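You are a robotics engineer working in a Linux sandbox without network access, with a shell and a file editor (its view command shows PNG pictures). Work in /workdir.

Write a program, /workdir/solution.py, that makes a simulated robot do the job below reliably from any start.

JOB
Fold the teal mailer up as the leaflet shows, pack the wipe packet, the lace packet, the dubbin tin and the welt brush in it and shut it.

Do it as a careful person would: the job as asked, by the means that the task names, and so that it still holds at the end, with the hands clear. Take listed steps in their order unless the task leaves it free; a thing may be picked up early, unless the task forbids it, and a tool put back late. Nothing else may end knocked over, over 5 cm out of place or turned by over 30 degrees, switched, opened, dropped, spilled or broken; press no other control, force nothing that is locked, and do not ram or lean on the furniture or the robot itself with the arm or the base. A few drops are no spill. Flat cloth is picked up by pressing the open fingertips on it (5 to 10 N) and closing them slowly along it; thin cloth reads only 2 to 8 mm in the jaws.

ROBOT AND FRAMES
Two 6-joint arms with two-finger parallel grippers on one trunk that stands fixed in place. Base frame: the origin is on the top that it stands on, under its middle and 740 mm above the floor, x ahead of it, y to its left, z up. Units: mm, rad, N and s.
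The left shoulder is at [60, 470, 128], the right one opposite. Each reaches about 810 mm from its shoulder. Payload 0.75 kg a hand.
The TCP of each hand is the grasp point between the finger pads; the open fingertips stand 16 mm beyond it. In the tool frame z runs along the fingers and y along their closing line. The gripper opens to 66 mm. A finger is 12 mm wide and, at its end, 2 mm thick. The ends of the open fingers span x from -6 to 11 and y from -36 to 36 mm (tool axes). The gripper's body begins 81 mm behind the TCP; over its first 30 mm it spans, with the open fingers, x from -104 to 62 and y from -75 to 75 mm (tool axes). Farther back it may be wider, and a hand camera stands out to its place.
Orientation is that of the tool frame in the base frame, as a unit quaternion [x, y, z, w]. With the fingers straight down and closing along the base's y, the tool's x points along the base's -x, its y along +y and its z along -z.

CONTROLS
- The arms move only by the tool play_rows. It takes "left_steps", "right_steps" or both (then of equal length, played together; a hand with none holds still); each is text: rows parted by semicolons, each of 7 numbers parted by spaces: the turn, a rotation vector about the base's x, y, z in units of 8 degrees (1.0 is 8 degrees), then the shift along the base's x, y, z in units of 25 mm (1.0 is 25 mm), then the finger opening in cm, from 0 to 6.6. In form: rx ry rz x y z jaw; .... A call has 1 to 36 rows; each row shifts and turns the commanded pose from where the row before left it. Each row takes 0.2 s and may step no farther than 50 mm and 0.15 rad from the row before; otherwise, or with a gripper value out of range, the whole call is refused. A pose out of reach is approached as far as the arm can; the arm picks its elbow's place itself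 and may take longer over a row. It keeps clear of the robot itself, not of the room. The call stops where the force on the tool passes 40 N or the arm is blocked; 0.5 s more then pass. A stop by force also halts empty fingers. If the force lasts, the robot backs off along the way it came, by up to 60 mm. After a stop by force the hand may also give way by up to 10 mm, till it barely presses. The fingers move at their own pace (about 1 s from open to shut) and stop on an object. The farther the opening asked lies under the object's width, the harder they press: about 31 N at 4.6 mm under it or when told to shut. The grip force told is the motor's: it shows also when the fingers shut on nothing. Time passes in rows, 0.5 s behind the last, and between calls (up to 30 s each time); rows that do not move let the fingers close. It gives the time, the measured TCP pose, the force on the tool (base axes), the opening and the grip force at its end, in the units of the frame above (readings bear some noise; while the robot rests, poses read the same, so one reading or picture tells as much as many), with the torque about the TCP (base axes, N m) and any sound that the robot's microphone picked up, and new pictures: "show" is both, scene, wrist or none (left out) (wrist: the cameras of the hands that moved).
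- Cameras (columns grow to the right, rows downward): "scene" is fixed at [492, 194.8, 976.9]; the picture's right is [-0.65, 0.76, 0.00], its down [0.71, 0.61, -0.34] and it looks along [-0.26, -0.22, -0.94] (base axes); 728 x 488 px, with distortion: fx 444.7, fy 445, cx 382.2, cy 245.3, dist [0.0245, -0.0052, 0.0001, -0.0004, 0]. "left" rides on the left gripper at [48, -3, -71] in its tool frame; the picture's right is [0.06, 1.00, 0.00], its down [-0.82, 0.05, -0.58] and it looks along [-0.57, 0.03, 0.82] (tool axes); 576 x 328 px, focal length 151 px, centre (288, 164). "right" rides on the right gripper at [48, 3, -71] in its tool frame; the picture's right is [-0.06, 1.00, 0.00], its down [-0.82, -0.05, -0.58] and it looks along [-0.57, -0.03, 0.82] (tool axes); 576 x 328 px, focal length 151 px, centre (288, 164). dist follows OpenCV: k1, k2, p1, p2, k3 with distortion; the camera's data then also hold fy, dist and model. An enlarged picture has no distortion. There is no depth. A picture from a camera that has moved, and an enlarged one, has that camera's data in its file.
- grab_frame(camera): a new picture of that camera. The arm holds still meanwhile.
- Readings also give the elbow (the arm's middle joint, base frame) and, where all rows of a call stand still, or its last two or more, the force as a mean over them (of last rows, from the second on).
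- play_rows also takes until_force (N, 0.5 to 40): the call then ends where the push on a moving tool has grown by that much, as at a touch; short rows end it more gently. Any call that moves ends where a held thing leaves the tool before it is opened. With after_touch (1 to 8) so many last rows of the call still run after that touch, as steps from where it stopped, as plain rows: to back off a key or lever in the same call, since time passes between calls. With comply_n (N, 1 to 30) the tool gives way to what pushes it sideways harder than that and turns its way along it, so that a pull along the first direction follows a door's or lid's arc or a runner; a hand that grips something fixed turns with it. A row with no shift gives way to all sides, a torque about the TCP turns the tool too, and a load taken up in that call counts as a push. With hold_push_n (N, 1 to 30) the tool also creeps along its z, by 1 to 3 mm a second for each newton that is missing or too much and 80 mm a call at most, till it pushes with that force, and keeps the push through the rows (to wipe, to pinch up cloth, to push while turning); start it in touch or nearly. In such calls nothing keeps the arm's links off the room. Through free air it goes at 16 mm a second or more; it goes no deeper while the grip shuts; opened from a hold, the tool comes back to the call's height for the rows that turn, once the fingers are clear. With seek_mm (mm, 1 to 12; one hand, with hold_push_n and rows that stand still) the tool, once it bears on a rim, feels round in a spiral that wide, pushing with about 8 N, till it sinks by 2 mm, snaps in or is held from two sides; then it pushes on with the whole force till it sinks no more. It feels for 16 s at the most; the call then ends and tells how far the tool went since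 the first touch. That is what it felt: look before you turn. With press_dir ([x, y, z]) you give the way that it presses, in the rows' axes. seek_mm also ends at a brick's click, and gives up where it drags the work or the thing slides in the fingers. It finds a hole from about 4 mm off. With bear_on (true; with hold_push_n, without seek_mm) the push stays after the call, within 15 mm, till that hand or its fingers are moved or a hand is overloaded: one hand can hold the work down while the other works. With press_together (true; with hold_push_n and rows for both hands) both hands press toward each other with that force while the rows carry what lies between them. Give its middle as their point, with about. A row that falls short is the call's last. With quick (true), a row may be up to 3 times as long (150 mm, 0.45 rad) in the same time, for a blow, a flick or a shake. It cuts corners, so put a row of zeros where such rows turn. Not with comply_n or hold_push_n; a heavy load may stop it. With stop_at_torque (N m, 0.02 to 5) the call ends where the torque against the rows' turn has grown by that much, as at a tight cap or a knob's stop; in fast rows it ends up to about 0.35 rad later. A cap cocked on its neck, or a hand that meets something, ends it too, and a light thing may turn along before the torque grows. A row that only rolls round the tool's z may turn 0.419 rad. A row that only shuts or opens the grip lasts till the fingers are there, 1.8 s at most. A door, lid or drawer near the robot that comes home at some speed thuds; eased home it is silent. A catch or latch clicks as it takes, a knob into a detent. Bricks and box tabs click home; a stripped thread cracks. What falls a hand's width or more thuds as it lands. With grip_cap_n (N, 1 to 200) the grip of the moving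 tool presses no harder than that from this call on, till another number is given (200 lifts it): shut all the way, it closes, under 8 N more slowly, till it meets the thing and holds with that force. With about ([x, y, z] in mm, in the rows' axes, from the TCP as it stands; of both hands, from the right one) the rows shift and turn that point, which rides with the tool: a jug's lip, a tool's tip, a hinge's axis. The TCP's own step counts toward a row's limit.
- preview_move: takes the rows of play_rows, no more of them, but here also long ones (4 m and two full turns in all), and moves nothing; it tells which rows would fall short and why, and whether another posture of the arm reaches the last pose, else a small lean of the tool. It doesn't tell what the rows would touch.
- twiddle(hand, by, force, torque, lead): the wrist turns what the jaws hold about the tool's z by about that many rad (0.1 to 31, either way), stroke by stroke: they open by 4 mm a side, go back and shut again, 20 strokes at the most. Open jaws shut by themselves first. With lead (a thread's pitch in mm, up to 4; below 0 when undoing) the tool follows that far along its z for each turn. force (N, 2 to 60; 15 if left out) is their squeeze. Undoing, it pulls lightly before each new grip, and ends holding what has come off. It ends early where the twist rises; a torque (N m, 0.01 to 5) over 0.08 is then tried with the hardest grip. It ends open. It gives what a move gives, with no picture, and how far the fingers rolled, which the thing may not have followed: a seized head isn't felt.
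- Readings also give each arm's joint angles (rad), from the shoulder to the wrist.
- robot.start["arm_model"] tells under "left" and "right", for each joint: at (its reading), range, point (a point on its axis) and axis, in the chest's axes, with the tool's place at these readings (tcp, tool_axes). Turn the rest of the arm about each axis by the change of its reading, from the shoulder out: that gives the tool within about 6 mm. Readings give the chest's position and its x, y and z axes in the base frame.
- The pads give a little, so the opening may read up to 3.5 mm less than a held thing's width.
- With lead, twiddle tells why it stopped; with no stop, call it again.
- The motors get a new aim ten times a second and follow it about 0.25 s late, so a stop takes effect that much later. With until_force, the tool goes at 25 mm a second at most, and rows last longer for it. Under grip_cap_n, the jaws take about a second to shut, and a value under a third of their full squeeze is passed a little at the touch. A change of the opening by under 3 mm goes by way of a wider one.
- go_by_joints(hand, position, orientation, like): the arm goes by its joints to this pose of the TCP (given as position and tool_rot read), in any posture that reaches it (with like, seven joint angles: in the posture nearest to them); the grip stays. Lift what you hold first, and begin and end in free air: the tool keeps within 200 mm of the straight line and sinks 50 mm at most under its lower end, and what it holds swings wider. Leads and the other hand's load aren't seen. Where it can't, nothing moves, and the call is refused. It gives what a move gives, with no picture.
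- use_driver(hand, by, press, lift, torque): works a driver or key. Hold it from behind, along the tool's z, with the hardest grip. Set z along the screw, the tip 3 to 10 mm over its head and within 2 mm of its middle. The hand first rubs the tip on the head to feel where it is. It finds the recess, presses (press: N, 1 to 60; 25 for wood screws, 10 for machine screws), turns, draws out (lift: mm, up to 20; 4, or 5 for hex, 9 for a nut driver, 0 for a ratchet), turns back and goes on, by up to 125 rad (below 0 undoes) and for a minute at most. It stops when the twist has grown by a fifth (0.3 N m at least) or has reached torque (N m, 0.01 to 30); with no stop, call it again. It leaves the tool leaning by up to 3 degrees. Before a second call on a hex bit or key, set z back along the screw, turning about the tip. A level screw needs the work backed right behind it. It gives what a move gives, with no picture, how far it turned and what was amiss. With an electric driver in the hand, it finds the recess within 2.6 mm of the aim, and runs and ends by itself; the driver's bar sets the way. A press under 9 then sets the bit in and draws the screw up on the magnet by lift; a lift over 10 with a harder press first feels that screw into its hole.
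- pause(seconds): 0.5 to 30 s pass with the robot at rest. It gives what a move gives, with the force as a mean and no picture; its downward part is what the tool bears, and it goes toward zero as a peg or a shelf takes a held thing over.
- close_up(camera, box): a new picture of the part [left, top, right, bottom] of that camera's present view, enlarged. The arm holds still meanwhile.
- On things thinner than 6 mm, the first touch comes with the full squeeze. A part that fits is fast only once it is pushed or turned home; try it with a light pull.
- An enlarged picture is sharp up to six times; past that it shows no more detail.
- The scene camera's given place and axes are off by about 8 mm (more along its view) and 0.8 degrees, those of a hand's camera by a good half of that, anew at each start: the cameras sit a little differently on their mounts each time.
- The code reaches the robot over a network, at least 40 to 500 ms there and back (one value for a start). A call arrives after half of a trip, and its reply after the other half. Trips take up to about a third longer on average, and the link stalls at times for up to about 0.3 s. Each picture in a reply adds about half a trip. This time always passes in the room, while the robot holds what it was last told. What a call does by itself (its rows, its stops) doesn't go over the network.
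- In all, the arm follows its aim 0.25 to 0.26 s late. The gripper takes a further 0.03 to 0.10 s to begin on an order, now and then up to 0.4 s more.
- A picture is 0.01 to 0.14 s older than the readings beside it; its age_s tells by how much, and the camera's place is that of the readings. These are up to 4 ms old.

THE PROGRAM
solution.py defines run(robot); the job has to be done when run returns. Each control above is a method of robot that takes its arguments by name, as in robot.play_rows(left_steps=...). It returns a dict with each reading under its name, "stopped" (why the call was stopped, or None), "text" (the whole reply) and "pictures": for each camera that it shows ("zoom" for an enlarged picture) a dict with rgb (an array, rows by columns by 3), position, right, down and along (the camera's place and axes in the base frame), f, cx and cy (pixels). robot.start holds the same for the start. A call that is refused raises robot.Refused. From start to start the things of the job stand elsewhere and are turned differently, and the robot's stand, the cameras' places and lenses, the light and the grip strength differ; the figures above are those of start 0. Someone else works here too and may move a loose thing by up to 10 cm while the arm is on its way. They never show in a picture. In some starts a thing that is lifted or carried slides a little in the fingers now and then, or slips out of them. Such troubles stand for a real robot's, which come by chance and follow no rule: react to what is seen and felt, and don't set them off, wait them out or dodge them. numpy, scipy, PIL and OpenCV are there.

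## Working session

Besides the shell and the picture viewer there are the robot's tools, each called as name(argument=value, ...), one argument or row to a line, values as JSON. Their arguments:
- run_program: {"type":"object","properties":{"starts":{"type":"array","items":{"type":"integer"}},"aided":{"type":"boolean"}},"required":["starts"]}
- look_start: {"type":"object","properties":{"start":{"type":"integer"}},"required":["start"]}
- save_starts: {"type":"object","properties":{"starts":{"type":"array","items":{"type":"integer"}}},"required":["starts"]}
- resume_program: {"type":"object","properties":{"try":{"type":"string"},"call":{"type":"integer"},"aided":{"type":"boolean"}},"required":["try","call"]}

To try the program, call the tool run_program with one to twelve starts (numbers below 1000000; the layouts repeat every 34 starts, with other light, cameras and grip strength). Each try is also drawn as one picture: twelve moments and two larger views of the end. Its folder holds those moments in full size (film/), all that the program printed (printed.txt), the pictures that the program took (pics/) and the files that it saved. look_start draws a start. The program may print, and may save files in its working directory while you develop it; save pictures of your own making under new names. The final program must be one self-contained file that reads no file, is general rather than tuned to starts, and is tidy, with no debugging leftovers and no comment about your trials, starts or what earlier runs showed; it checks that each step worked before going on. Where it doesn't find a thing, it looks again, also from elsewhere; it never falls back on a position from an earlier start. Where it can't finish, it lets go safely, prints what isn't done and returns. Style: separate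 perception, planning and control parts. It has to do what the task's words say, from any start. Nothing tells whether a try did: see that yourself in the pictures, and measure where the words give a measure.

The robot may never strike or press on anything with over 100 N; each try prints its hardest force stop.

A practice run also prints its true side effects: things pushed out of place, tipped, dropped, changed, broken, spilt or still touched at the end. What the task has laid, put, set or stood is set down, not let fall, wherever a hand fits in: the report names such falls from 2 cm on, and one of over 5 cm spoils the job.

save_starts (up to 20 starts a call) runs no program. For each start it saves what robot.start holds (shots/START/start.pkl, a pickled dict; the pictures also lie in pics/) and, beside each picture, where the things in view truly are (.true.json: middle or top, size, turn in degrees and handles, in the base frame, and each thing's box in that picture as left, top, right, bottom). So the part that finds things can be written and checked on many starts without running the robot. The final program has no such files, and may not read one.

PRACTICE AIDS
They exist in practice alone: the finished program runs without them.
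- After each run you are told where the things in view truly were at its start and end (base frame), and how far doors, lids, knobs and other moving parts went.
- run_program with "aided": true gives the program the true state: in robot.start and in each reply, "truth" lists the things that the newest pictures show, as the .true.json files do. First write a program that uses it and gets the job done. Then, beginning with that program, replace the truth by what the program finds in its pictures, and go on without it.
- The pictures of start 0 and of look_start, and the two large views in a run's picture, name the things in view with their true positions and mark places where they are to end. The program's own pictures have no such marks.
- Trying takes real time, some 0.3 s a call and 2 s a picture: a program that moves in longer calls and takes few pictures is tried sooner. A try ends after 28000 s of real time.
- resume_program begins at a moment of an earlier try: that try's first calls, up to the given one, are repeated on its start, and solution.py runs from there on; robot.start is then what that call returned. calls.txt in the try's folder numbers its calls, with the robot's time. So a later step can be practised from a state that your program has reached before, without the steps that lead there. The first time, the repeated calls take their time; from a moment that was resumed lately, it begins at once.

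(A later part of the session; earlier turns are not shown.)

```bash
cd /workdir && cat src/3_perception.py src/4_things.py
```

```text
# ======================================================================================
# Perception: pictures, and the mailer in them
# ======================================================================================

TEAL = 0.13  # (green - red) / (green + red) above which a pixel is taken for the card
WOOD = -0.04  # and below which it is taken for the table


def tealness(rgb):
    return (rgb[..., 1] - rgb[..., 0]) / (rgb[..., 1] + rgb[..., 0] + 20)


def told_pose(picture):
    axes = np.c_[picture["right"], picture["down"], picture["along"]]
    return pose(picture["position"], Rotation.from_matrix(axes).as_matrix())


class View:
    """A picture, with its lens and its camera's pose in the base frame."""

    def __init__(self, picture, correction=np.eye(4)):
        self.image = cv2.GaussianBlur(picture["rgb"].astype(np.float32), (0, 0), 0.8)
        self.teal = tealness(self.image)
        self.size = np.array(self.teal.shape[::-1])
        self.f = picture["f"]
        self.focal = np.array([self.f, picture.get("fy", self.f)])
        self.centre = np.array([picture["cx"], picture["cy"]]) - 0.5
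        self.distortion = picture.get("dist", (0, 0))
        self.pose = correction @ told_pose(picture)

    def project(self, points, camera=None):
        """The pixels and depths of points; `camera` is the camera's pose in their frame, if not the base frame."""
        camera = self.pose if camera is None else camera
        seen = (points - camera[:3, 3]) @ camera[:3, :3]
        xy = seen[..., :2] / np.maximum(seen[..., 2:], 1e-3)
        r2 = np.minimum((xy**2).sum(-1, keepdims=True), 3)
        return xy * (1 + self.distortion[0] * r2 + self.distortion[1] * r2**2) * self.focal + self.centre, seen[..., 2]

    def shows(self, pixels, depths):
        return (depths > 20) & (pixels > 3).all(-1) & (pixels < self.size - 4).all(-1)


def look_up(image, pixels):
    """The image's values at a table of pixels; zero outside it."""
    return cv2.remap(image, pixels.astype(np.float32), None, cv2.INTER_LINEAR)


def card_distance(placed, eye, points):
    """For each panel and point, how far from the eye the line of sight meets that panel, in units of the point's own distance."""
    eyes = np.einsum("kji,kj->ki", placed[:, :3, :3], eye - placed[:, :3, 3])[:, None]
    rays = (points - eye) @ placed[:, :3, :3]
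    own = np.arange(len(placed))[:, None]
    nearest = np.full(rays.shape[:2], np.inf)
    for face in (0.3, CARD - 0.3):
        t = (face - eyes[..., 2]) / np.where(rays[..., 2] == 0, 1e-9, rays[..., 2])
        met = (t > 0) & (panel_at(eyes[..., :2] + rays[..., :2] * t[..., None]) == own)
        nearest = np.minimum(nearest, np.where(met, t, np.inf))
    return nearest


class Edges:
    """Where a picture should change from the card's teal to the table or to the card's brown cut.

    `margin` is how far, in mm, no other panel may lie beyond an edge against the table.
    """

    def __init__(self, view, camera, placed, margin=1.5, panels=None):
        eye = camera[:3, 3]
        chosen = np.flatnonzero(np.ones(len(SAMPLES.panel)) if panels is None else panels[SAMPLES.panel])
        self.panel, crease = SAMPLES.panel[chosen], SAMPLES.crease[chosen]
        axes = placed[self.panel, :3, :3]
        upper = ((eye - placed[self.panel, :3, 3]) * axes[:, :, 2]).sum(1) > CARD / 2
        self.local = np.c_[SAMPLES.xy[chosen], np.where(crease, CARD / 2, upper * CARD), np.ones(len(chosen))]
        points = self.place(placed)
        ray = unit(points - eye)
        tangent, outward = (np.einsum("nij,nj->ni", axes, v[chosen]) for v in (SAMPLES.tangent, SAMPLES.outward))
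        across = unit(np.cross(ray, tangent))
        facing = (across * outward).sum(1)
        across *= np.where(facing < 0, -1, 1)[:, None]
        cut = np.maximum(0, -(outward * ray).sum(1)) * CARD * ~crease
        self.bulge = crease * CARD / 2

        distance = np.linalg.norm(points - eye, axis=1)
        met = card_distance(placed, eye, points + across * (self.bulge - 0.6)[:, None])
        met[self.panel, np.arange(len(chosen))] = np.inf
        visible = (1 - met.min(0)) * distance < 2.5
        clear = np.ones(len(chosen), bool)
        for gap in np.arange(1.5, margin + 0.1, 3):
            clear &= np.isinf(card_distance(placed, eye, points + across * (self.bulge + cut + gap)[:, None])).all(0)

        self.pixel, depth = view.project(points, camera)
        self.scale = view.f / np.maximum(depth, 1)  # pixels a mm
        along = view.project(points + tangent, camera)[0] - self.pixel
        self.normal = unit(np.c_[-along[:, 1], along[:, 0]])
        self.normal *= np.sign((self.normal * (view.project(points + across, camera)[0] - self.pixel)).sum(1))[:, None]
        self.clear = clear
        self.keep(visible & view.shows(self.pixel, depth) & (clear | (cut * self.scale > 1.2)))

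    def keep(self, which):
        for name, value in vars(self).items():
            setattr(self, name, value[which])

    def place(self, placed):
        return np.einsum("nij,nj->ni", placed[self.panel, :3], self.local)

    def profiles(self, image, offsets):
        """The image across each edge, at offsets in pixels."""
        steps = offsets + (self.bulge * self.scale)[:, None]
        return look_up(image, self.pixel[:, None] + self.normal[:, None] * steps[..., None])

    def match(self, view, reach):
        """Keep the edges that the picture shows within `reach` mm, and note where it does."""
        if not len(self.panel):
            self.found = self.pixel
            return
        limit = np.clip(reach * self.scale, 2.5, 70)[:, None]
        offsets = np.arange(-int(limit.max()) - 4, int(limit.max()) + 5)
        colours = self.profiles(view.image, offsets)
        teal, excess = tealness(colours), colours[..., 1] - colours[..., 0]

        def shifted(table, by):
            return np.roll(table, -by, 1)

        drop = shifted(excess, -1) - shifted(excess, 1)
        beyond = np.minimum.reduce([shifted(teal, by) for by in (1, 2, 3, 4)])
        good = (shifted(teal, -2) > TEAL) & (beyond < np.minimum(shifted(teal, -2) - 0.12, WOOD if reach > 2.6 else 0.15))
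        good &= (drop >= shifted(drop, -1)) & (drop >= shifted(drop, 1)) & (drop > 4) & (np.abs(offsets) <= limit)
        merit = np.where(good, np.sqrt(np.abs(drop)) * (1.5 - np.abs(offsets) / limit), 0)
        rows, best = np.arange(len(merit)), np.clip(merit.argmax(1), 1, len(offsets) - 2)
        before, peak, after = (drop[rows, best + by] for by in (-1, 0, 1))
        fraction = np.clip((before - after) / np.minimum(2 * (before - 2 * peak + after), -1e-6), -0.5, 0.5)
        self.found = self.pixel + self.normal * (offsets[best] + fraction)[:, None]
        self.keep(merit[rows, best] > 0)

    def misfit(self, view, camera, placed):
        return ((view.project(self.place(placed), camera)[0] - self.found) * self.normal).sum(1) / self.scale

    def support(self, view):
        """How many of the edges the picture bears out, less those that it gainsays."""
        if not len(self.panel):
            return 0.0
        teal = self.profiles(view.teal, np.maximum(self.scale, 0.8)[:, None] * np.arange(-4, 4.1))
        inner, outer = teal[:, :5].max(1), teal[:, 3:].min(1)
        seen = (inner > TEAL) & (outer < np.minimum(inner - 0.12, 0.15)) & (teal[:, :5].argmax(1) <= teal[:, 3:].argmin(1) + 3)
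        return float(seen.sum() - (inner < WOOD).sum() - 0.5 * (~seen & (outer > TEAL)).sum())


@dataclass
class Fit:
    x: np.ndarray
    covariance: np.ndarray
    inliers: int


def fit_model(views, state, sigma, reach, panels=None):
    """Fit parameters, with a zero-mean prior of width sigma, to edges that lie up to `reach` mm off.

    state(x) gives the views' cameras in the mailer's frame, and the crease angles.
    """
    sigma = np.asarray(sigma, float)
    x = np.zeros(len(sigma))
    for span in [r for r in (30, 25, 18, 12, 8, 5, 3, 2, 1.5) if r <= reach]:
        cameras, angles = state(x)
        edges = [Edges(view, camera, fold(angles), 5 if span > 2.6 else 1.5, panels) for view, camera in zip(views, cameras)]
        for view, found in zip(views, edges):
            found.match(view, span)

        def residuals(x):
            cameras, angles = state(x)
            placed = fold(angles)
            return np.concatenate([e.misfit(v, c, placed) for v, c, e in zip(views, cameras, edges)])

        x, misfit, covariance = robust_step(residuals, x, sigma, span / 5, 0.25 / max(span / 5, 0.5) ** 2)
    return Fit(x, covariance, int((np.abs(misfit) < 0.7).sum()))


def fit_camera(view, place, ahead, sigma, reach):
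    """Fit a view's camera pose to the flat blank at `place`, turning it about a point `ahead` mm before it.

    Returns the pose of that point's frame as fitted, and the fit.
    """
    about = pose([0, 0, ahead])
    start = inverse(place) @ view.pose @ about
    fit = fit_model([view], lambda x: ([start @ twist(x) @ inverse(about)], {}), sigma, reach)
    return place @ start @ twist(fit.x), fit


class Mailer:
    """What is known of the mailer: its place on the table and its crease angles."""

    def __init__(self, place=np.eye(4)):
        self.place = place
        self.angles = {name: 0.0 for name in PANELS}

    def search(self, view, span, yaw_span):
        """Find the mailer in one view, up to `span` mm and `yaw_span` degrees from its supposed place."""
        placed = fold(self.angles)
        for step, yaw_step in ((12, 5), (4, 1.5)):
            camera = inverse(self.place) @ view.pose
            ground = np.stack(np.meshgrid(np.arange(-330, 170, 10), np.arange(-270, 271, 10), [1.5]), -1).reshape(-1, 3)
            met = card_distance(placed, camera[:3, 3], ground).min(0)
            on = np.isfinite(met)
            shape = on.reshape(55, 50).astype(np.uint8)
            around = (cv2.dilate(shape, np.ones((7, 7))) > shape).ravel()
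            points = np.r_[camera[:3, 3] + (ground[on] - camera[:3, 3]) * met[on, None], ground[around]]
            weights = np.r_[np.ones(on.sum()), -np.ones(around.sum())]
            card = np.float32(view.teal > TEAL) - np.float32(view.teal < WOOD)
            offsets = np.arange(-span, span + 1, step)
            shifts = np.stack(np.meshgrid(offsets, offsets, [0]), -1).reshape(-1, 3)
            options = []
            for yaw in yaw_of(self.place) + np.radians(np.arange(-yaw_span, yaw_span + 0.1, yaw_step)):
                turned = planar(*self.place[:2, 3], yaw)
                score = look_up(card, view.project(put(turned, points) + shifts[:, None])[0]) @ weights
                options.append((score.max(), pose(shifts[score.argmax()]) @ turned))
            score, self.place = max(options, key=lambda option: option[0])
            span, yaw_span = step, yaw_step
        return score / len(weights)

    def refine(self, views, reach, slack, panels=None):
        """Fit the place, and the angles named in `slack` (with how many degrees each may be off)."""

        def state(x):
            angles = dict(self.angles, **{name: self.angles[name] + d for name, d in zip(slack, x[3:])})
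            return [inverse(self.place @ planar(*x[:3])) @ view.pose for view in views], angles

        fit = fit_model(views, state, [10, 10, 0.08, *slack.values()], reach, panels)
        self.angles = state(fit.x)[1]
        self.place = self.place @ planar(*fit.x[:3])
        return fit

    def edges(self, views, angles, panels=None):
        placed = fold(angles)
        return [Edges(view, inverse(self.place) @ view.pose, placed, panels=panels) for view in views]

    def choose(self, views, options):
        """Adopt that one of the options, each giving the angles of some creases, which the views bear out best."""
        panels = carried_by(options[0])

        def support(angles):
            return sum(edges.support(view) for view, edges in zip(views, self.edges(views, angles, panels)))

        self.angles = max((dict(self.angles, **option) for option in options), key=support)

    def agreement(self, views, panels=None):
        """The share of its edges that the views bear out, less the share that they gainsay."""
        edges = self.edges(views, self.angles, panels)
        return sum(e.support(view) for view, e in zip(views, edges)) / (1 + sum(len(e.panel) for e in edges))
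# ======================================================================================
# Perception: the things to be packed
# ======================================================================================

# Colours as log(red / green), log(blue / green) and log(green), each less the table's: (mean, tolerance).
TABLE = (0, 0, -0.1), (0.1, 0.1, 0.5)
PALE = (-0.23, 0.18, 0.7), (0.1, 0.1, 0.42)
YELLOW = (-0.08, -0.75, 0.45), (0.18, 0.45, 0.45)
RED = (0.8, 0.08, -0.8), (0.55, 0.25, 0.8)
LIGHT_WOOD = (-0.04, -0.07, 0.42), (0.08, 0.08, 0.24)
TEAL_INK = (-0.85, 0.24, 0.1), (0.45, 0.2, 0.8)


@dataclass
class Thing:
    """A thing's make, and the frame under its middle, with X along its length."""

    name: str
    size: tuple
    colour: tuple
    trim: tuple = None  # the colour of its stripe or rim
    round: bool = False
    place: np.ndarray = None

    def outline(self, margin=0.0):
        corners = np.array([[1, 1, 0], [-1, 1, 0], [-1, -1, 0], [1, -1, 0]])
        return put(self.place, corners * (np.array(self.size) / 2 + margin))

    def zones(self, yaw, step):
        """Its top's plain part, its trim and the ring around it, as masks of `step` mm a cell."""
        half = np.array(self.size[:2]) / 2
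        cells = np.arange(-(np.hypot(*half) // step) - 4, np.hypot(*half) // step + 4.5) * step
        uv = np.stack(np.meshgrid(cells, cells), -1) @ turn(UP, yaw)[:2, :2]
        out = np.linalg.norm(uv, axis=-1) - half[0] if self.round else (np.abs(uv) - half).max(-1)
        top = np.clip(0.5 - out / step, 0, 1)
        trim = top * np.clip(0.5 + (out + 5 if self.round else uv[..., 1] - 0.6 * half[1]) / step, 0, 1) * bool(self.trim)
        return top - trim, trim, np.clip(0.5 - (out - 3 * step - 2) / step, 0, 1) - top


def things_to_pack():
    return [
        Thing("wipe packet", (70, 48, 17), PALE, TEAL_INK),
        Thing("lace packet", (75, 40, 17), YELLOW, TEAL_INK),
        Thing("dubbin tin", (55, 55, 18), PALE, RED, round=True),
        Thing("welt brush", (80, 26, 20), LIGHT_WOOD),
    ]


def log_colours(rgb):
    red, green, blue = np.moveaxis(np.log(rgb + 8), -1, 0)
    return np.stack([red - green, blue - green, green], -1)


def likeness(colours, colour):
    mean, tolerance = colour
    return np.exp(-((((colours - mean) / tolerance) ** 2).sum(-1) ** 2) / 2).astype(np.float32)


def from_above(view, low, high, height, step):
    """The level plane at a height as the view shows it, in colours less the table's; also the cells' places."""
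    cells = np.stack(np.meshgrid(*(np.arange(a, b, step) for a, b in zip(low, high)), [height]), -1)[:, :, 0]
    pixels, depths = view.project(cells)
    blur = max(0.3 * step * view.f / max(np.median(depths), 100), 0.3)
    colours = log_colours(look_up(cv2.GaussianBlur(view.image, (0, 0), blur), pixels))
    colours[~view.shows(pixels, depths)] = 9
    everywhere = log_colours(view.image[::4, ::4]).reshape(-1, 3)
    wood = everywhere[(everywhere[:, 0] > 0.15) & (everywhere[:, 1] < -0.1)]
    if len(wood):
        colours -= np.median(wood, axis=0)
    table = likeness(colours, TABLE)
    window = (int(130 / step),) * 2
    colours[..., 2] -= cv2.blur(table * colours[..., 2], window) / (cv2.blur(table, window) + 0.02)
    return colours, cells


def spot(thing, view, low, high, ground=0.0):
    """Where between the corners low and high a view shows the thing lying at a height: how well it does, and the place."""
    yaws = np.arange(0, 1 if thing.round else 360 if thing.trim else 180, 12.0)
    for step, yaw_step in ((3.0, 3), (1.5, 1), (0.75, 0)):
        colours, cells = from_above(view, np.subtract(low, 70), np.add(high, 70), ground + thing.size[2], step)
        plain, trimmed = likeness(colours, thing.colour), likeness(colours, thing.trim or thing.colour)
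        backdrop = cv2.blur(likeness(colours, TEAL_INK if ground else TABLE), (int(120 / step),) * 2)
        allowed = (backdrop > 0.2) & (cells[..., :2] >= low).all(-1) & (cells[..., :2] <= high).all(-1)
        options = []
        for yaw in yaws:
            body, trim, ring = (zone / max(zone.sum(), 1) for zone in thing.zones(np.radians(yaw), step))
            score = cv2.filter2D(plain, -1, body - ring)
            if thing.trim:
                score *= np.sqrt(np.abs(cv2.filter2D(trimmed, -1, trim)))
            best = np.unravel_index(np.where(allowed, score, -1).argmax(), score.shape)
            options.append((score[best] * allowed[best], *cells[best][:2], yaw))
        score, x, y, yaw = max(options)
        low, high = np.array([x, y]) - 2 * step, np.array([x, y]) + 2 * step
        yaws = [0] if thing.round else yaw + yaw_step * np.arange(-3, 4)
    return score, pose([0, 0, ground]) @ planar(x, y, np.radians(yaw))
```

```bash
cd /workdir && cat src/6_planning.py src/7_lookout.py
```

```text
# ======================================================================================
# Planning: where the hands go
#
# Ways are written in the mailer's frame for the left hand; placed() mirrors them for the right.
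# A crease springs back to about 0.57 * (its largest angle - 12 degrees), so all are bent too far.
# ======================================================================================

FOLDING_PLACE = planar(220, 0, 0)  # both hands reach all panels
RAISING_PLACE = planar(336, 0, -0.04)  # the lid, which lay under the robot's mast, rises clear of it
ROLLING_PLACE = planar(230, 0, 0)
SHUTTING_PLACE = planar(172, 0, 0)  # the wrists can bend far enough to pinch the wings
OFF_LID = -0.2 * EX  # added to the fingers' direction, it leans a hand away from the open lid


def at(tip, z, y, jaw=0.0, finger=0, close=None, **more):
    """The way that puts the fingertips at `tip`, or with finger = +-1 one of them; the jaws may then `close` further."""
    offset = finger * (jaw / 2 + 1)
    return Way(tool_at(tip, z, np.asarray(y, float), offset), jaw if close is None else close, finger=offset, **more)


def placed(way, side, place):
    mirror = np.diag([1.0, side, 1, 1])
    T = None if way.pose is None else place @ mirror @ way.pose @ mirror
    return replace(way, pose=T, push=(place @ mirror)[:3, :3] @ way.push, finger=way.finger * side)


def tipped(way, pivot, axis, angle):
    """The way that tips the held mailer by `angle` degrees about a line on the table."""
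    return Way(pose(3 * UP) @ hinged(pivot, axis, np.radians(angle)) @ way.pose)


def slant(heading, dip):
    """Tool z and y for fingers that dip below the level: inward from the side at heading 0, from the front at 90."""
    level = np.array([-sind(heading), -cosd(heading), 0])
    return level * cosd(dip) - UP * sind(dip), -level * sind(dip) - UP * cosd(dip)


def vantage():
    """Clear of the mailer, which the hand's camera sees from there."""
    return at((20, 250, 190), (-0.1, -0.45, -1), EY, 66, swing=True)


def outlook(x, y):
    """High over a place on the table, for both hands."""
    return {side: [placed(at((x, y, 200), -UP, EY, 66, swing=True), side, np.eye(4))] for side in SIDES}


def calibration_ways(place):
    """Varied poses from which each hand's camera sees the flat blank."""
    middle = pose([np.clip(place[0, 3], 220, 300), place[1, 3] / 2, 110])
    for x, y, forward, inward, roll in (
        (0, 150, 0, 0.3, -40), (50, 150, -0.7, 0.3, 0), (-60, 130, -0.3, 0.6, -100), (-20, 170, -0.9, 0.9, -130),
        (40, 130, 0.1, 0.2, 60), (0, 170, -0.2, 1.0, 110), (-90, 140, 0, 0.4, -10), (70, 140, 0.5, 0.3, -70),
    ):
        T = tool_at([x, y, 0], [forward, -inward, -1], EY) @ planar(0, 0, np.radians(roll))
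        yield {side: placed(Way(T, 66, swing=True), side, middle) for side in SIDES}


def pinning(X, Y, lean, force, y=-EX, jaw=50):
    """Set both fingertips on the flat card and press it to the table."""

    def above(height, **more):
        return at((X, Y, height), (*lean, -1), y, jaw, **more)

    return [above(110, swing=True), above(15), above(5, speed=25), above(5, push=-force * UP, rows=3)]


def nip_back_ear(angle, height=0, force=0, shut=False, **more):
    """One fingertip on the back ear's crease, the other at its edge, tilted about the first by `angle`."""
    span = 61.4
    width = span - (3 + angle / 20 if angle else 0)
    along, into = EY * cosd(angle - 2.15) + UP * sind(angle - 2.15), EY * sind(angle - 2.15) - UP * cosd(angle - 2.15)
    close = 46 if shut else 66 if angle else span
    return at((-86, EAR - 4.5 + (span - width) / 2, CARD + height), into, along, width, -1, close, push=-force * UP, **more)


def behind_back_ear(angle, radius, force=0, **more):
    point, normal = outside("back ear+", {"back ear+": angle}, -86, EAR + radius)
    return at(point + 2 * normal, *slant(25, np.interp(angle, [60, 160], [45, 75])), 38, 1, push=-force * normal, **more)


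def back_ear_sweep(rest):
    """The approach to an ear that stands at the angle `rest`, and the way on: under its edge, over to flat, and back."""
    under = max(9, rest - 14)
    approach = [behind_back_ear(under + 36, 110, swing=True), behind_back_ear(under, 66)]
    over = [behind_back_ear(under + 2, 46, speed=30)]
    over += [behind_back_ear(a, np.interp(a, [20, 60], [46, 42]), 1.5) for a in np.linspace(under + 9, 172, 12)]
    flat = behind_back_ear(172, 42, 10, rows=2)
    back = [behind_back_ear(*p, speed=80) for p in ((168, 42, 1), (145, 44, 0.5), (120, 52), (105, 66), (100, 100))]
    return approach, over + [flat, flat] + back


def on_back_ear(back, lean, jaw, height=40, **more):
    """Jaws round the folded back ear, `height` from its crease, the fingers leaning forward by `lean` degrees."""
    point, normal = outside("back ear+", {"back": back, "back ear+": 93}, BACK - 32, EAR + height)
    return at(point - normal * CARD / 2, (sind(lean), 0, -cosd(lean)), EY, jaw, **more)


def raising_back_wall(back, jaw=0, height=40, **more):
    """The pinched back ear as a lever: pushed round the crease while the floor is pinned, and then straight down."""
    round_crease = np.array([sind(back + 51), 0, cosd(back + 51)]) * np.interp(back, [0, 12, 60], [0, 6, 4.5])
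    push = (round_crease if back <= 62 else np.array([1.5, 0, -8])) * (jaw == 0)
    return on_back_ear(back, 55 - 0.93 * back, jaw, height, push=push, **more)


def behind_front_wall(angle, radius, force=0, jaw=38, **more):
    point, normal = outside("front", {"front": angle}, FRONT + radius, 45)
    return at(point + normal, *slant(55, np.interp(angle, [60, 160], [42, 48])), jaw, 1, push=-force * normal, **more)


def front_wall_start():
    """Bend the front wall, whose edge lies between the open jaws, just enough for it to stay up a little."""
    up = [behind_front_wall(a, 49, 3.5, 66) for a in (20, 32, 44, 56)]
    return up + [behind_front_wall(*p, jaw=66) for p in ((40, 50, 1), (24, 56), (20, 80), (35, 110))]


def front_wall_sweep(rest):
    """The approach to the wall that stands at the angle `rest`, the way over to nearly flat, and the way back."""
    under = max(8, rest - 14)
    approach = [behind_front_wall(under + 32, 110, swing=True), behind_front_wall(under, 70)]
    over = [behind_front_wall(under + 1, 50, speed=30)]
    for a in np.linspace(under + 12, 168, 16):
        over.append(behind_front_wall(a, np.interp(a, [20, 50], [50, 46]), np.interp(a, [135, 150], [3.5, 6])))
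    back = [behind_front_wall(*p, speed=60) for p in ((165, 46, 3), (140, 46, 2), (115, 50, 1), (98, 58), (90, 75), (85, 95))]
    return approach, over, back


def on_front_wall(angle, radius, jaw, Y=22, **more):
    """Jaws round the raised front wall, their tips `radius` from its crease."""
    tip = (FRONT + radius * cosd(angle), Y + 0.35 * (radius - 42), CARD / 2 + radius * sind(angle))
    return at(tip, (-cosd(angle), -0.35, -sind(angle)), -EX, jaw, **more)


def front_ear_sweep(front):
    def behind(angle, force=0, lift=0, **more):
        point, normal = outside("front ear+", {"front": front, "front ear+": angle}, FRONT + 38, EAR + 44)
        return at(point + 6 * normal + lift * UP, -UP - 0.2 * normal, -EX, push=-force * normal, **more)

    over = [behind(a, 1.2, speed=60) for a in np.linspace(-45, 178, 12)]
    flat = behind(178, 3.5, rows=2)
    back = [behind(a, 1.2 * max(0, a - 90) / 90, speed=80) for a in np.linspace(170, 80, 7)]
    return [behind(-65, lift=60, swing=True), behind(-65)] + over + [flat, flat] + back + [behind(80, lift=60)]


def behind_side(outer, top, inner, radius, force=0, dip=44, **more):
    """Shut fingers against the inner wall, `radius` from its crease."""
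    point, normal = outside("inner+", {"outer+": outer, "top+": top, "inner+": inner}, 8, INNER + radius)
    z, y = slant(12, dip)
    return at(point + 4 * normal, z, np.cross(z, y), push=-force * normal, **more)


def side_sweep():
    """Stand the side up, then push near its top, which so creases before the inner wall's crease does."""
    return [behind_side(*p) for p in (
        (15, 2, 2, 45, 1.5, 41), (28, 3, 3, 45, 1.5, 35), (42, 3, 3, 44, 1.5, 29), (56, 4, 4, 38, 1.5, 25),
        (70, 4, 4, 28, 1.5, 22), (82, 4, 4, 26, 1.5, 22), (88, 6, 4, 26, 3, 24), (89, 15, 9, 26, 4.5, 30),
        (89, 30, 10, 26, 4.5, 38), (89, 45, 10, 26, 4.5, 46), (89, 60, 10, 26, 4.5, 54), (89, 75, 10, 26, 4.5, 62),
        (89, 90, 10, 26, 4.5, 68), (89, 90, 10, 26, 4.5, 68), (86, 84, 10, 28, 0, 68), (78, 75, 10, 32, 0, 65),
        (62, 60, 6, 40, 0, 55), (52, 52, 4, 55, 0, 50), (42, 42, 2, 90, 0, 50),
    )]


def rolling_side():
    """Open fingers, one on the outer wall and one on the inner, that roll the side in and end astride it."""

    def inner_wall(outer, top, inner):
        point, normal = outside("inner+", {"outer+": outer, "top+": top, "inner+": inner}, 0, INNER + 44)
        return point + 1.2 * normal, normal

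    def raising(outer, top, dip, force=0, **more):
        point, normal = inner_wall(outer, top, 4)
        z, y = slant(0, dip)
        return at(point, z + OFF_LID, y, 66, -1, push=-force * normal, **more)

    def astride(top, inner, force, **more):
        point = inner_wall(89, top, inner)[0]
        width = OUTER + 3.5 - point[1]
        drop = np.clip(point[2] - 38, 1, np.sqrt(max(68**2 - width**2, 1)))
        z, y = slant(0, np.degrees(np.arctan2(width, drop)))
        return at(point, z + OFF_LID, y, np.hypot(width, drop) - 2, -1, push=-force * UP, **more)

    ready = [Way(pose(60 * UP) @ raising(15, 45, 38).pose, 66, swing=True), raising(15, 45, 38), raising(30, 45, 31)]
    roll = [raising(outer, 47, dip, force) for outer, dip, force in ((45, 27, 0.5), (60, 27, 1), (75, 29, 1.5), (88, 35, 2))]
    roll += [astride(*p) for p in ((62, 4, 2), (76, 5, 3), (88, 8, 3.5))]
    roll += [astride(*p, rows=2) for p in ((88, 8, 3.5), (90, 20, 3.5), (90, 32, 3.5), (90, 45, 3.5), (88, 60, 2), (84, 76, 0), (80, 88, -2))]
    return ready, roll


def on_side_wall(jaw, height=30, X=0, **more):
    return at((X, EAR, height), -UP + OFF_LID, EY, jaw, **more)


def pinching(name, angles, X, Y, heading, jaw, back=0, **more):
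    """Jaws round a flap at the blank's point (X, Y), come in from its side edge at `heading`, or `back` mm short of it."""
    T = fold(angles)[INDEX[name]]
    z = T[:3, :3] @ [cosd(heading), -sind(heading), 0]
    return at(put(T, [X, Y, CARD / 2]) - back * z, z, T[:3, 2], jaw, **more)


def on_tuck(angles, tuck, jaw=0, back=0, **more):
    return pinching("tuck", dict(angles, tuck=tuck), TUCK - 24, 63, 50, jaw, back, **more)


def on_wing(angles, wing, lid, jaw=0, back=0, down=0, **more):
    angles = dict(angles, **{"wing+": wing, "lid": lid})
    return pinching("wing+", angles, LID - 76, WING + 33, 39, jaw, back, push=-down * UP, **more)


def backstop():
    """Set the fingertips on the table behind the back wall, so that the box cannot slide away."""

    def behind(*tip, **more):
        return at(tip, (0.55, -0.8, -1), EX, **more)

    return ([behind(-85, 125, 90, swing=True), behind(-78, 80, 28), behind(-72, 62, 14), behind(-66, 62, 6, speed=40)],
            [behind(-65, 62, 2, speed=20), behind(-65, 62, 2, push=-14 * UP, rows=3)])


def astride_tuck(angles, lid, tuck, back=0, wider=0, **more):
    """One fingertip on the lid and one on the tuck flap, beyond the lid's middle."""
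    angles = dict(angles, lid=lid, tuck=tuck)
    on_lid, on_flap = (point + 1.5 * normal for point, normal in (
        outside("lid", angles, TUCK + 22, -50), outside("tuck", angles, TUCK - 30, -50)))
    across = unit(on_flap - on_lid)
    z = unit(np.cross(EY, across) - 0.4 * EY)
    return at(on_lid - back * z, z, across, min(66, np.linalg.norm(on_flap - on_lid) - 2 + wider), -1, **more)


def pressing_lid(angles, lid, dip, force=0, height=0, **more):
    point = outside("lid", dict(angles, lid=lid), TUCK + 22, -50)[0]
    z, y = slant(90, dip)
    return at(point + (1.5 + height) * UP, z - 0.4 * EY, y, 50, -1, push=-force * UP, **more)


# ======================================================================================
# Planning: the things
# ======================================================================================

# Each thing's place in the box, in the order of packing: two layers, clear of the wings and the tuck flap.
PACKING = {
    "wipe packet": pose([-6, -30, CARD]),
    "lace packet": pose([-6, 30, CARD]),
    "dubbin tin": pose([-6, -30, CARD + 17]),
    "welt brush": pose([-6, 30, CARD + 17]),
}
GRIP = tool_at((0, 0, 4), (-sind(15), 0, -cosd(15)), EY)  # in a thing's frame; it leans away from the open lid
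CARRY_HEIGHT = 30


def gap(points, polygon):
    """How far the nearest of some points lies outside a convex polygon."""
    hull = cv2.convexHull(polygon[:, :2].astype(np.float32))
    return min(-cv2.pointPolygonTest(hull, (float(x), float(y)), True) for x, y, *_ in points)


def working_areas(place):
    """Convex areas that the blank sweeps from where it lies, and in which the hands work low."""
    parts = [[(x, y, 0) for x in xs for y in (-half, half)] for xs, half in (((-61, 61), 226), ((-120, 120), 150), ((-290, -120), 139))]
    way = [blend(place, FOLDING_PLACE, t) for t in np.linspace(0, 1, 5)]
    areas = [np.r_[put(a, part), put(b, part)] for a, b in zip(way, way[1:]) for part in parts]
    areas += [np.r_[put(FOLDING_PLACE, part), put(RAISING_PLACE, part)] for part in parts]
    hands = [[(x, y, 0) for x in xs for y in (-half, half)] for xs, half in (((-35, 60), 270), ((-210, 150), 215))]
    return areas + [put(FOLDING_PLACE, part) for part in hands]


def room_around(thing, areas):
    corners = thing.outline()
    rim = np.concatenate([np.linspace(a, b, 3, endpoint=False) for a, b in zip(corners, np.roll(corners, 1, 0))])
    return min(gap(rim, area) for area in areas)


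def grips(thing, arm, others):
    """The frames in which the hand could take a thing where it lies, the best first."""
    rated = []
    for yaw in np.radians(np.arange(0, 360, 30 if thing.round else 180)):
        place = thing.place @ planar(0, 0, yaw)
        postures = [arm.posture(pose(height * UP) @ place @ GRIP) for height in (0, 110)]
        if all(q is not None and q[4] > 0.3 for q in postures):
            fingers = put(place, [[x, y, 0] for x in (-8, 12) for y in (-42, 42)])
            cramped = max([12 - gap(fingers, other.outline()) for other in others] + [0])
            body = put(place, [130, 0, 0])[:2]
            blocked = max(0, 140 - np.linalg.norm(body - shoulder(arm.side)[:2]), (175 - abs(body[1])) * (body[0] < 160))
            rated.append((0.3 * cramped + 0.05 * blocked + abs(postures[0][5] - 1), place))
    return [place for _, place in sorted(rated, key=lambda pair: pair[0])]


def parking_place(thing, arm, areas, others):
    """The nearest place out of the way at which the hand can set a thing down and take it again."""
    spots = [planar(x, arm.side * y, yaw) for x in range(0, 301, 20) for y in range(220, 521, 20) for yaw in np.radians([0, -45 * arm.side, 45 * arm.side])]
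    for place in sorted(spots, key=lambda place: np.linalg.norm(place[:2, 3] - thing.place[:2, 3])):
        parked = replace(thing, place=place)
        if (gap([shoulder(arm.side)], parked.outline()) > 125
                and room_around(parked, areas) > 25
                and all(room_around(parked, [other.outline()]) > 35 for other in others)
                and all(arm.posture(pose(height * UP) @ place @ GRIP) is not None for height in (0, 110))):
            return place
    raise Trouble(f"there is no room to put the {thing.name} aside")
# ======================================================================================
# Looking: the cameras at work
# ======================================================================================

BLANK_BOUNDS = np.array([[x, y, 0] for x in (-290, 130) for y in (-230, 230)])
LEAST_AGREEMENT = 0.1
LEAST_LIKENESS = 0.3


class Lookout:
    """Keeps track of the mailer and the things."""

    def __init__(self, rig):
        self.rig = rig
        self.mailer = Mailer()
        self.things = things_to_pack()

    def find_blank(self):
        self.mailer.place = planar(260, 25, 0)
        view = self.rig.view()
        if self.mailer.search(view, 156, 45) < 0.4:
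            raise Trouble("the blank is not in sight")
        self.mailer.refine([view], 8, {})

    def calibrate(self):
        """Learn the errors of both arms and of all cameras, and the blank's true place, from views of the blank."""
        rig, place, ahead = self.rig, self.mailer.place, 90
        sightings = []
        for ways in calibration_ways(place):
            ways = {side: [way] for side, way in ways.items() if rig.arm[side].posture(way.pose) is not None}
            if ways:
                rig.move(ways, speed=200)
            for side in ways:
                seen, fit = fit_camera(rig.view(side), place, ahead, [14] * 3 + [0.08] * 3, 30)
                if fit.inliers > 60:
                    spread = fit.covariance + np.diag([0.3] * 3 + [0.002] * 3) ** 2
                    sightings.append((side, rig.arm[side].q, inverse(place) @ seen, np.linalg.inv(np.linalg.cholesky(spread))))

        def split(x):
            left, right, shift = np.split(x, [len(ERROR_SIGMA), 2 * len(ERROR_SIGMA)])
            return {LEFT: left, RIGHT: right}, place @ planar(*shift)

        def residuals(x):
            errors, blank = split(x)
            gaps = [(weight, inverse(blank @ seen) @ rig.arm[side].camera(q, errors[side]) @ pose([0, 0, ahead]))
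                    for side, q, seen, weight in sightings]
            return np.concatenate([weight @ np.r_[gap[:3, 3], rotvec(gap[:3, :3])] for weight, gap in gaps])

        if min(sum(sighting[0] == side for sighting in sightings) for side in SIDES) < 5:
            raise Trouble("the hands' cameras saw too little of the blank")
        sigma = np.r_[ERROR_SIGMA, ERROR_SIGMA, 15, 15, 0.02]
        x = np.zeros(len(sigma))
        for scale in (30, 5, 2.5):
            x, misfit, _ = robust_step(residuals, x, sigma, scale)
        if np.mean(np.abs(misfit) > 3) > 0.1:
            raise Trouble("the views of the blank disagree")
        errors, self.mailer.place = split(x)
        for side, arm in rig.arm.items():
            arm.errors = errors[side]
            arm.goal = arm.true(arm.aim)

    def calibrate_scene(self):
        rig, place = self.rig, self.mailer.place
        rig.move(outlook(210, 330), speed=200)
        rig.scene_correction = np.eye(4)
        view = rig.view(points=put(place, BLANK_BOUNDS * 1.1))
        told, apparent = view.pose, Mailer(place)
        apparent.search(view, 36, 0)
        apparent.refine([view], 8, {})
        view.pose = place @ inverse(apparent.place) @ told
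        seen, fit = fit_camera(view, place, 0, [10, 10, 18] + [0.015] * 3, 8)
        if fit.inliers < 80:
            raise Trouble("the scene camera saw too little of the blank")
        rig.scene_correction = seen @ inverse(told)

    def look(self, *doubts):
        """Bring the mailer's place up to date, and the crease angles in doubt; a doubt lists the options for some of them."""
        mailer = self.mailer
        corners = np.concatenate([put(mailer.place @ T, np.c_[p.outline, 0 * p.outline[:, 0]]) for T, p in zip(fold(mailer.angles), PANELS.values())])
        bounds = np.r_[corners - 25, corners + 25, put(mailer.place, [[0, 0, 120]])]
        views = [self.rig.view(side, bounds) for side in (None, *SIDES)]
        names = [name for doubt in doubts for name in doubt[0]]
        sure = ~carried_by(names)
        mailer.refine(views, 18, {}, sure)
        if mailer.agreement(views, sure) < LEAST_AGREEMENT:
            mailer.search(self.rig.view(), 120, 30)
            views = [self.rig.view(side) for side in (None, *SIDES)]
            mailer.refine(views, 12, {}, sure)
        for doubt in doubts:
            mailer.choose(views, doubt)
        mailer.refine(views, 5, {name: 5 if name in names else 2 for name in PANELS if name in names or abs(mailer.angles[name]) > 20})
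        if mailer.agreement(views) < LEAST_AGREEMENT:
            raise Trouble("the mailer does not look as expected")

    def find_things(self, things):
        """Look for those of the things whose place is unknown, from more and more places."""
        for x, y in ((210, 330), (280, 130), (120, 290), (330, 330), (260, 450)):
            if all(thing.place is not None for thing in things):
                return
            self.rig.move(outlook(x, y), speed=200)
            for side in (None, *SIDES):
                missing = [thing for thing in things if thing.place is None]
                view = self.rig.view(side) if missing else None
                for thing in missing:
                    score, place = spot(thing, view, (-80, -620), (540, 620))
                    if score > LEAST_LIKENESS:
                        thing.place = place
        for thing in things:
            if thing.place is None:
                raise Trouble(f"the {thing.name} is not in sight")

    def sight(self, thing, side, near, within):
        """The thing's place as a hand's camera sees it, up to `within` mm from the place `near`; None if it is not there."""
        middle = near[:3, 3]
        view = self.rig.view(side, middle + np.array([[x, y, 10] for x in (-1, 1) for y in (-1, 1)]) * [within + 50, within + 50, 1])
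        score, place = spot(thing, view, middle[:2] - within, middle[:2] + within, middle[2])
        return place if score > LEAST_LIKENESS else None
```

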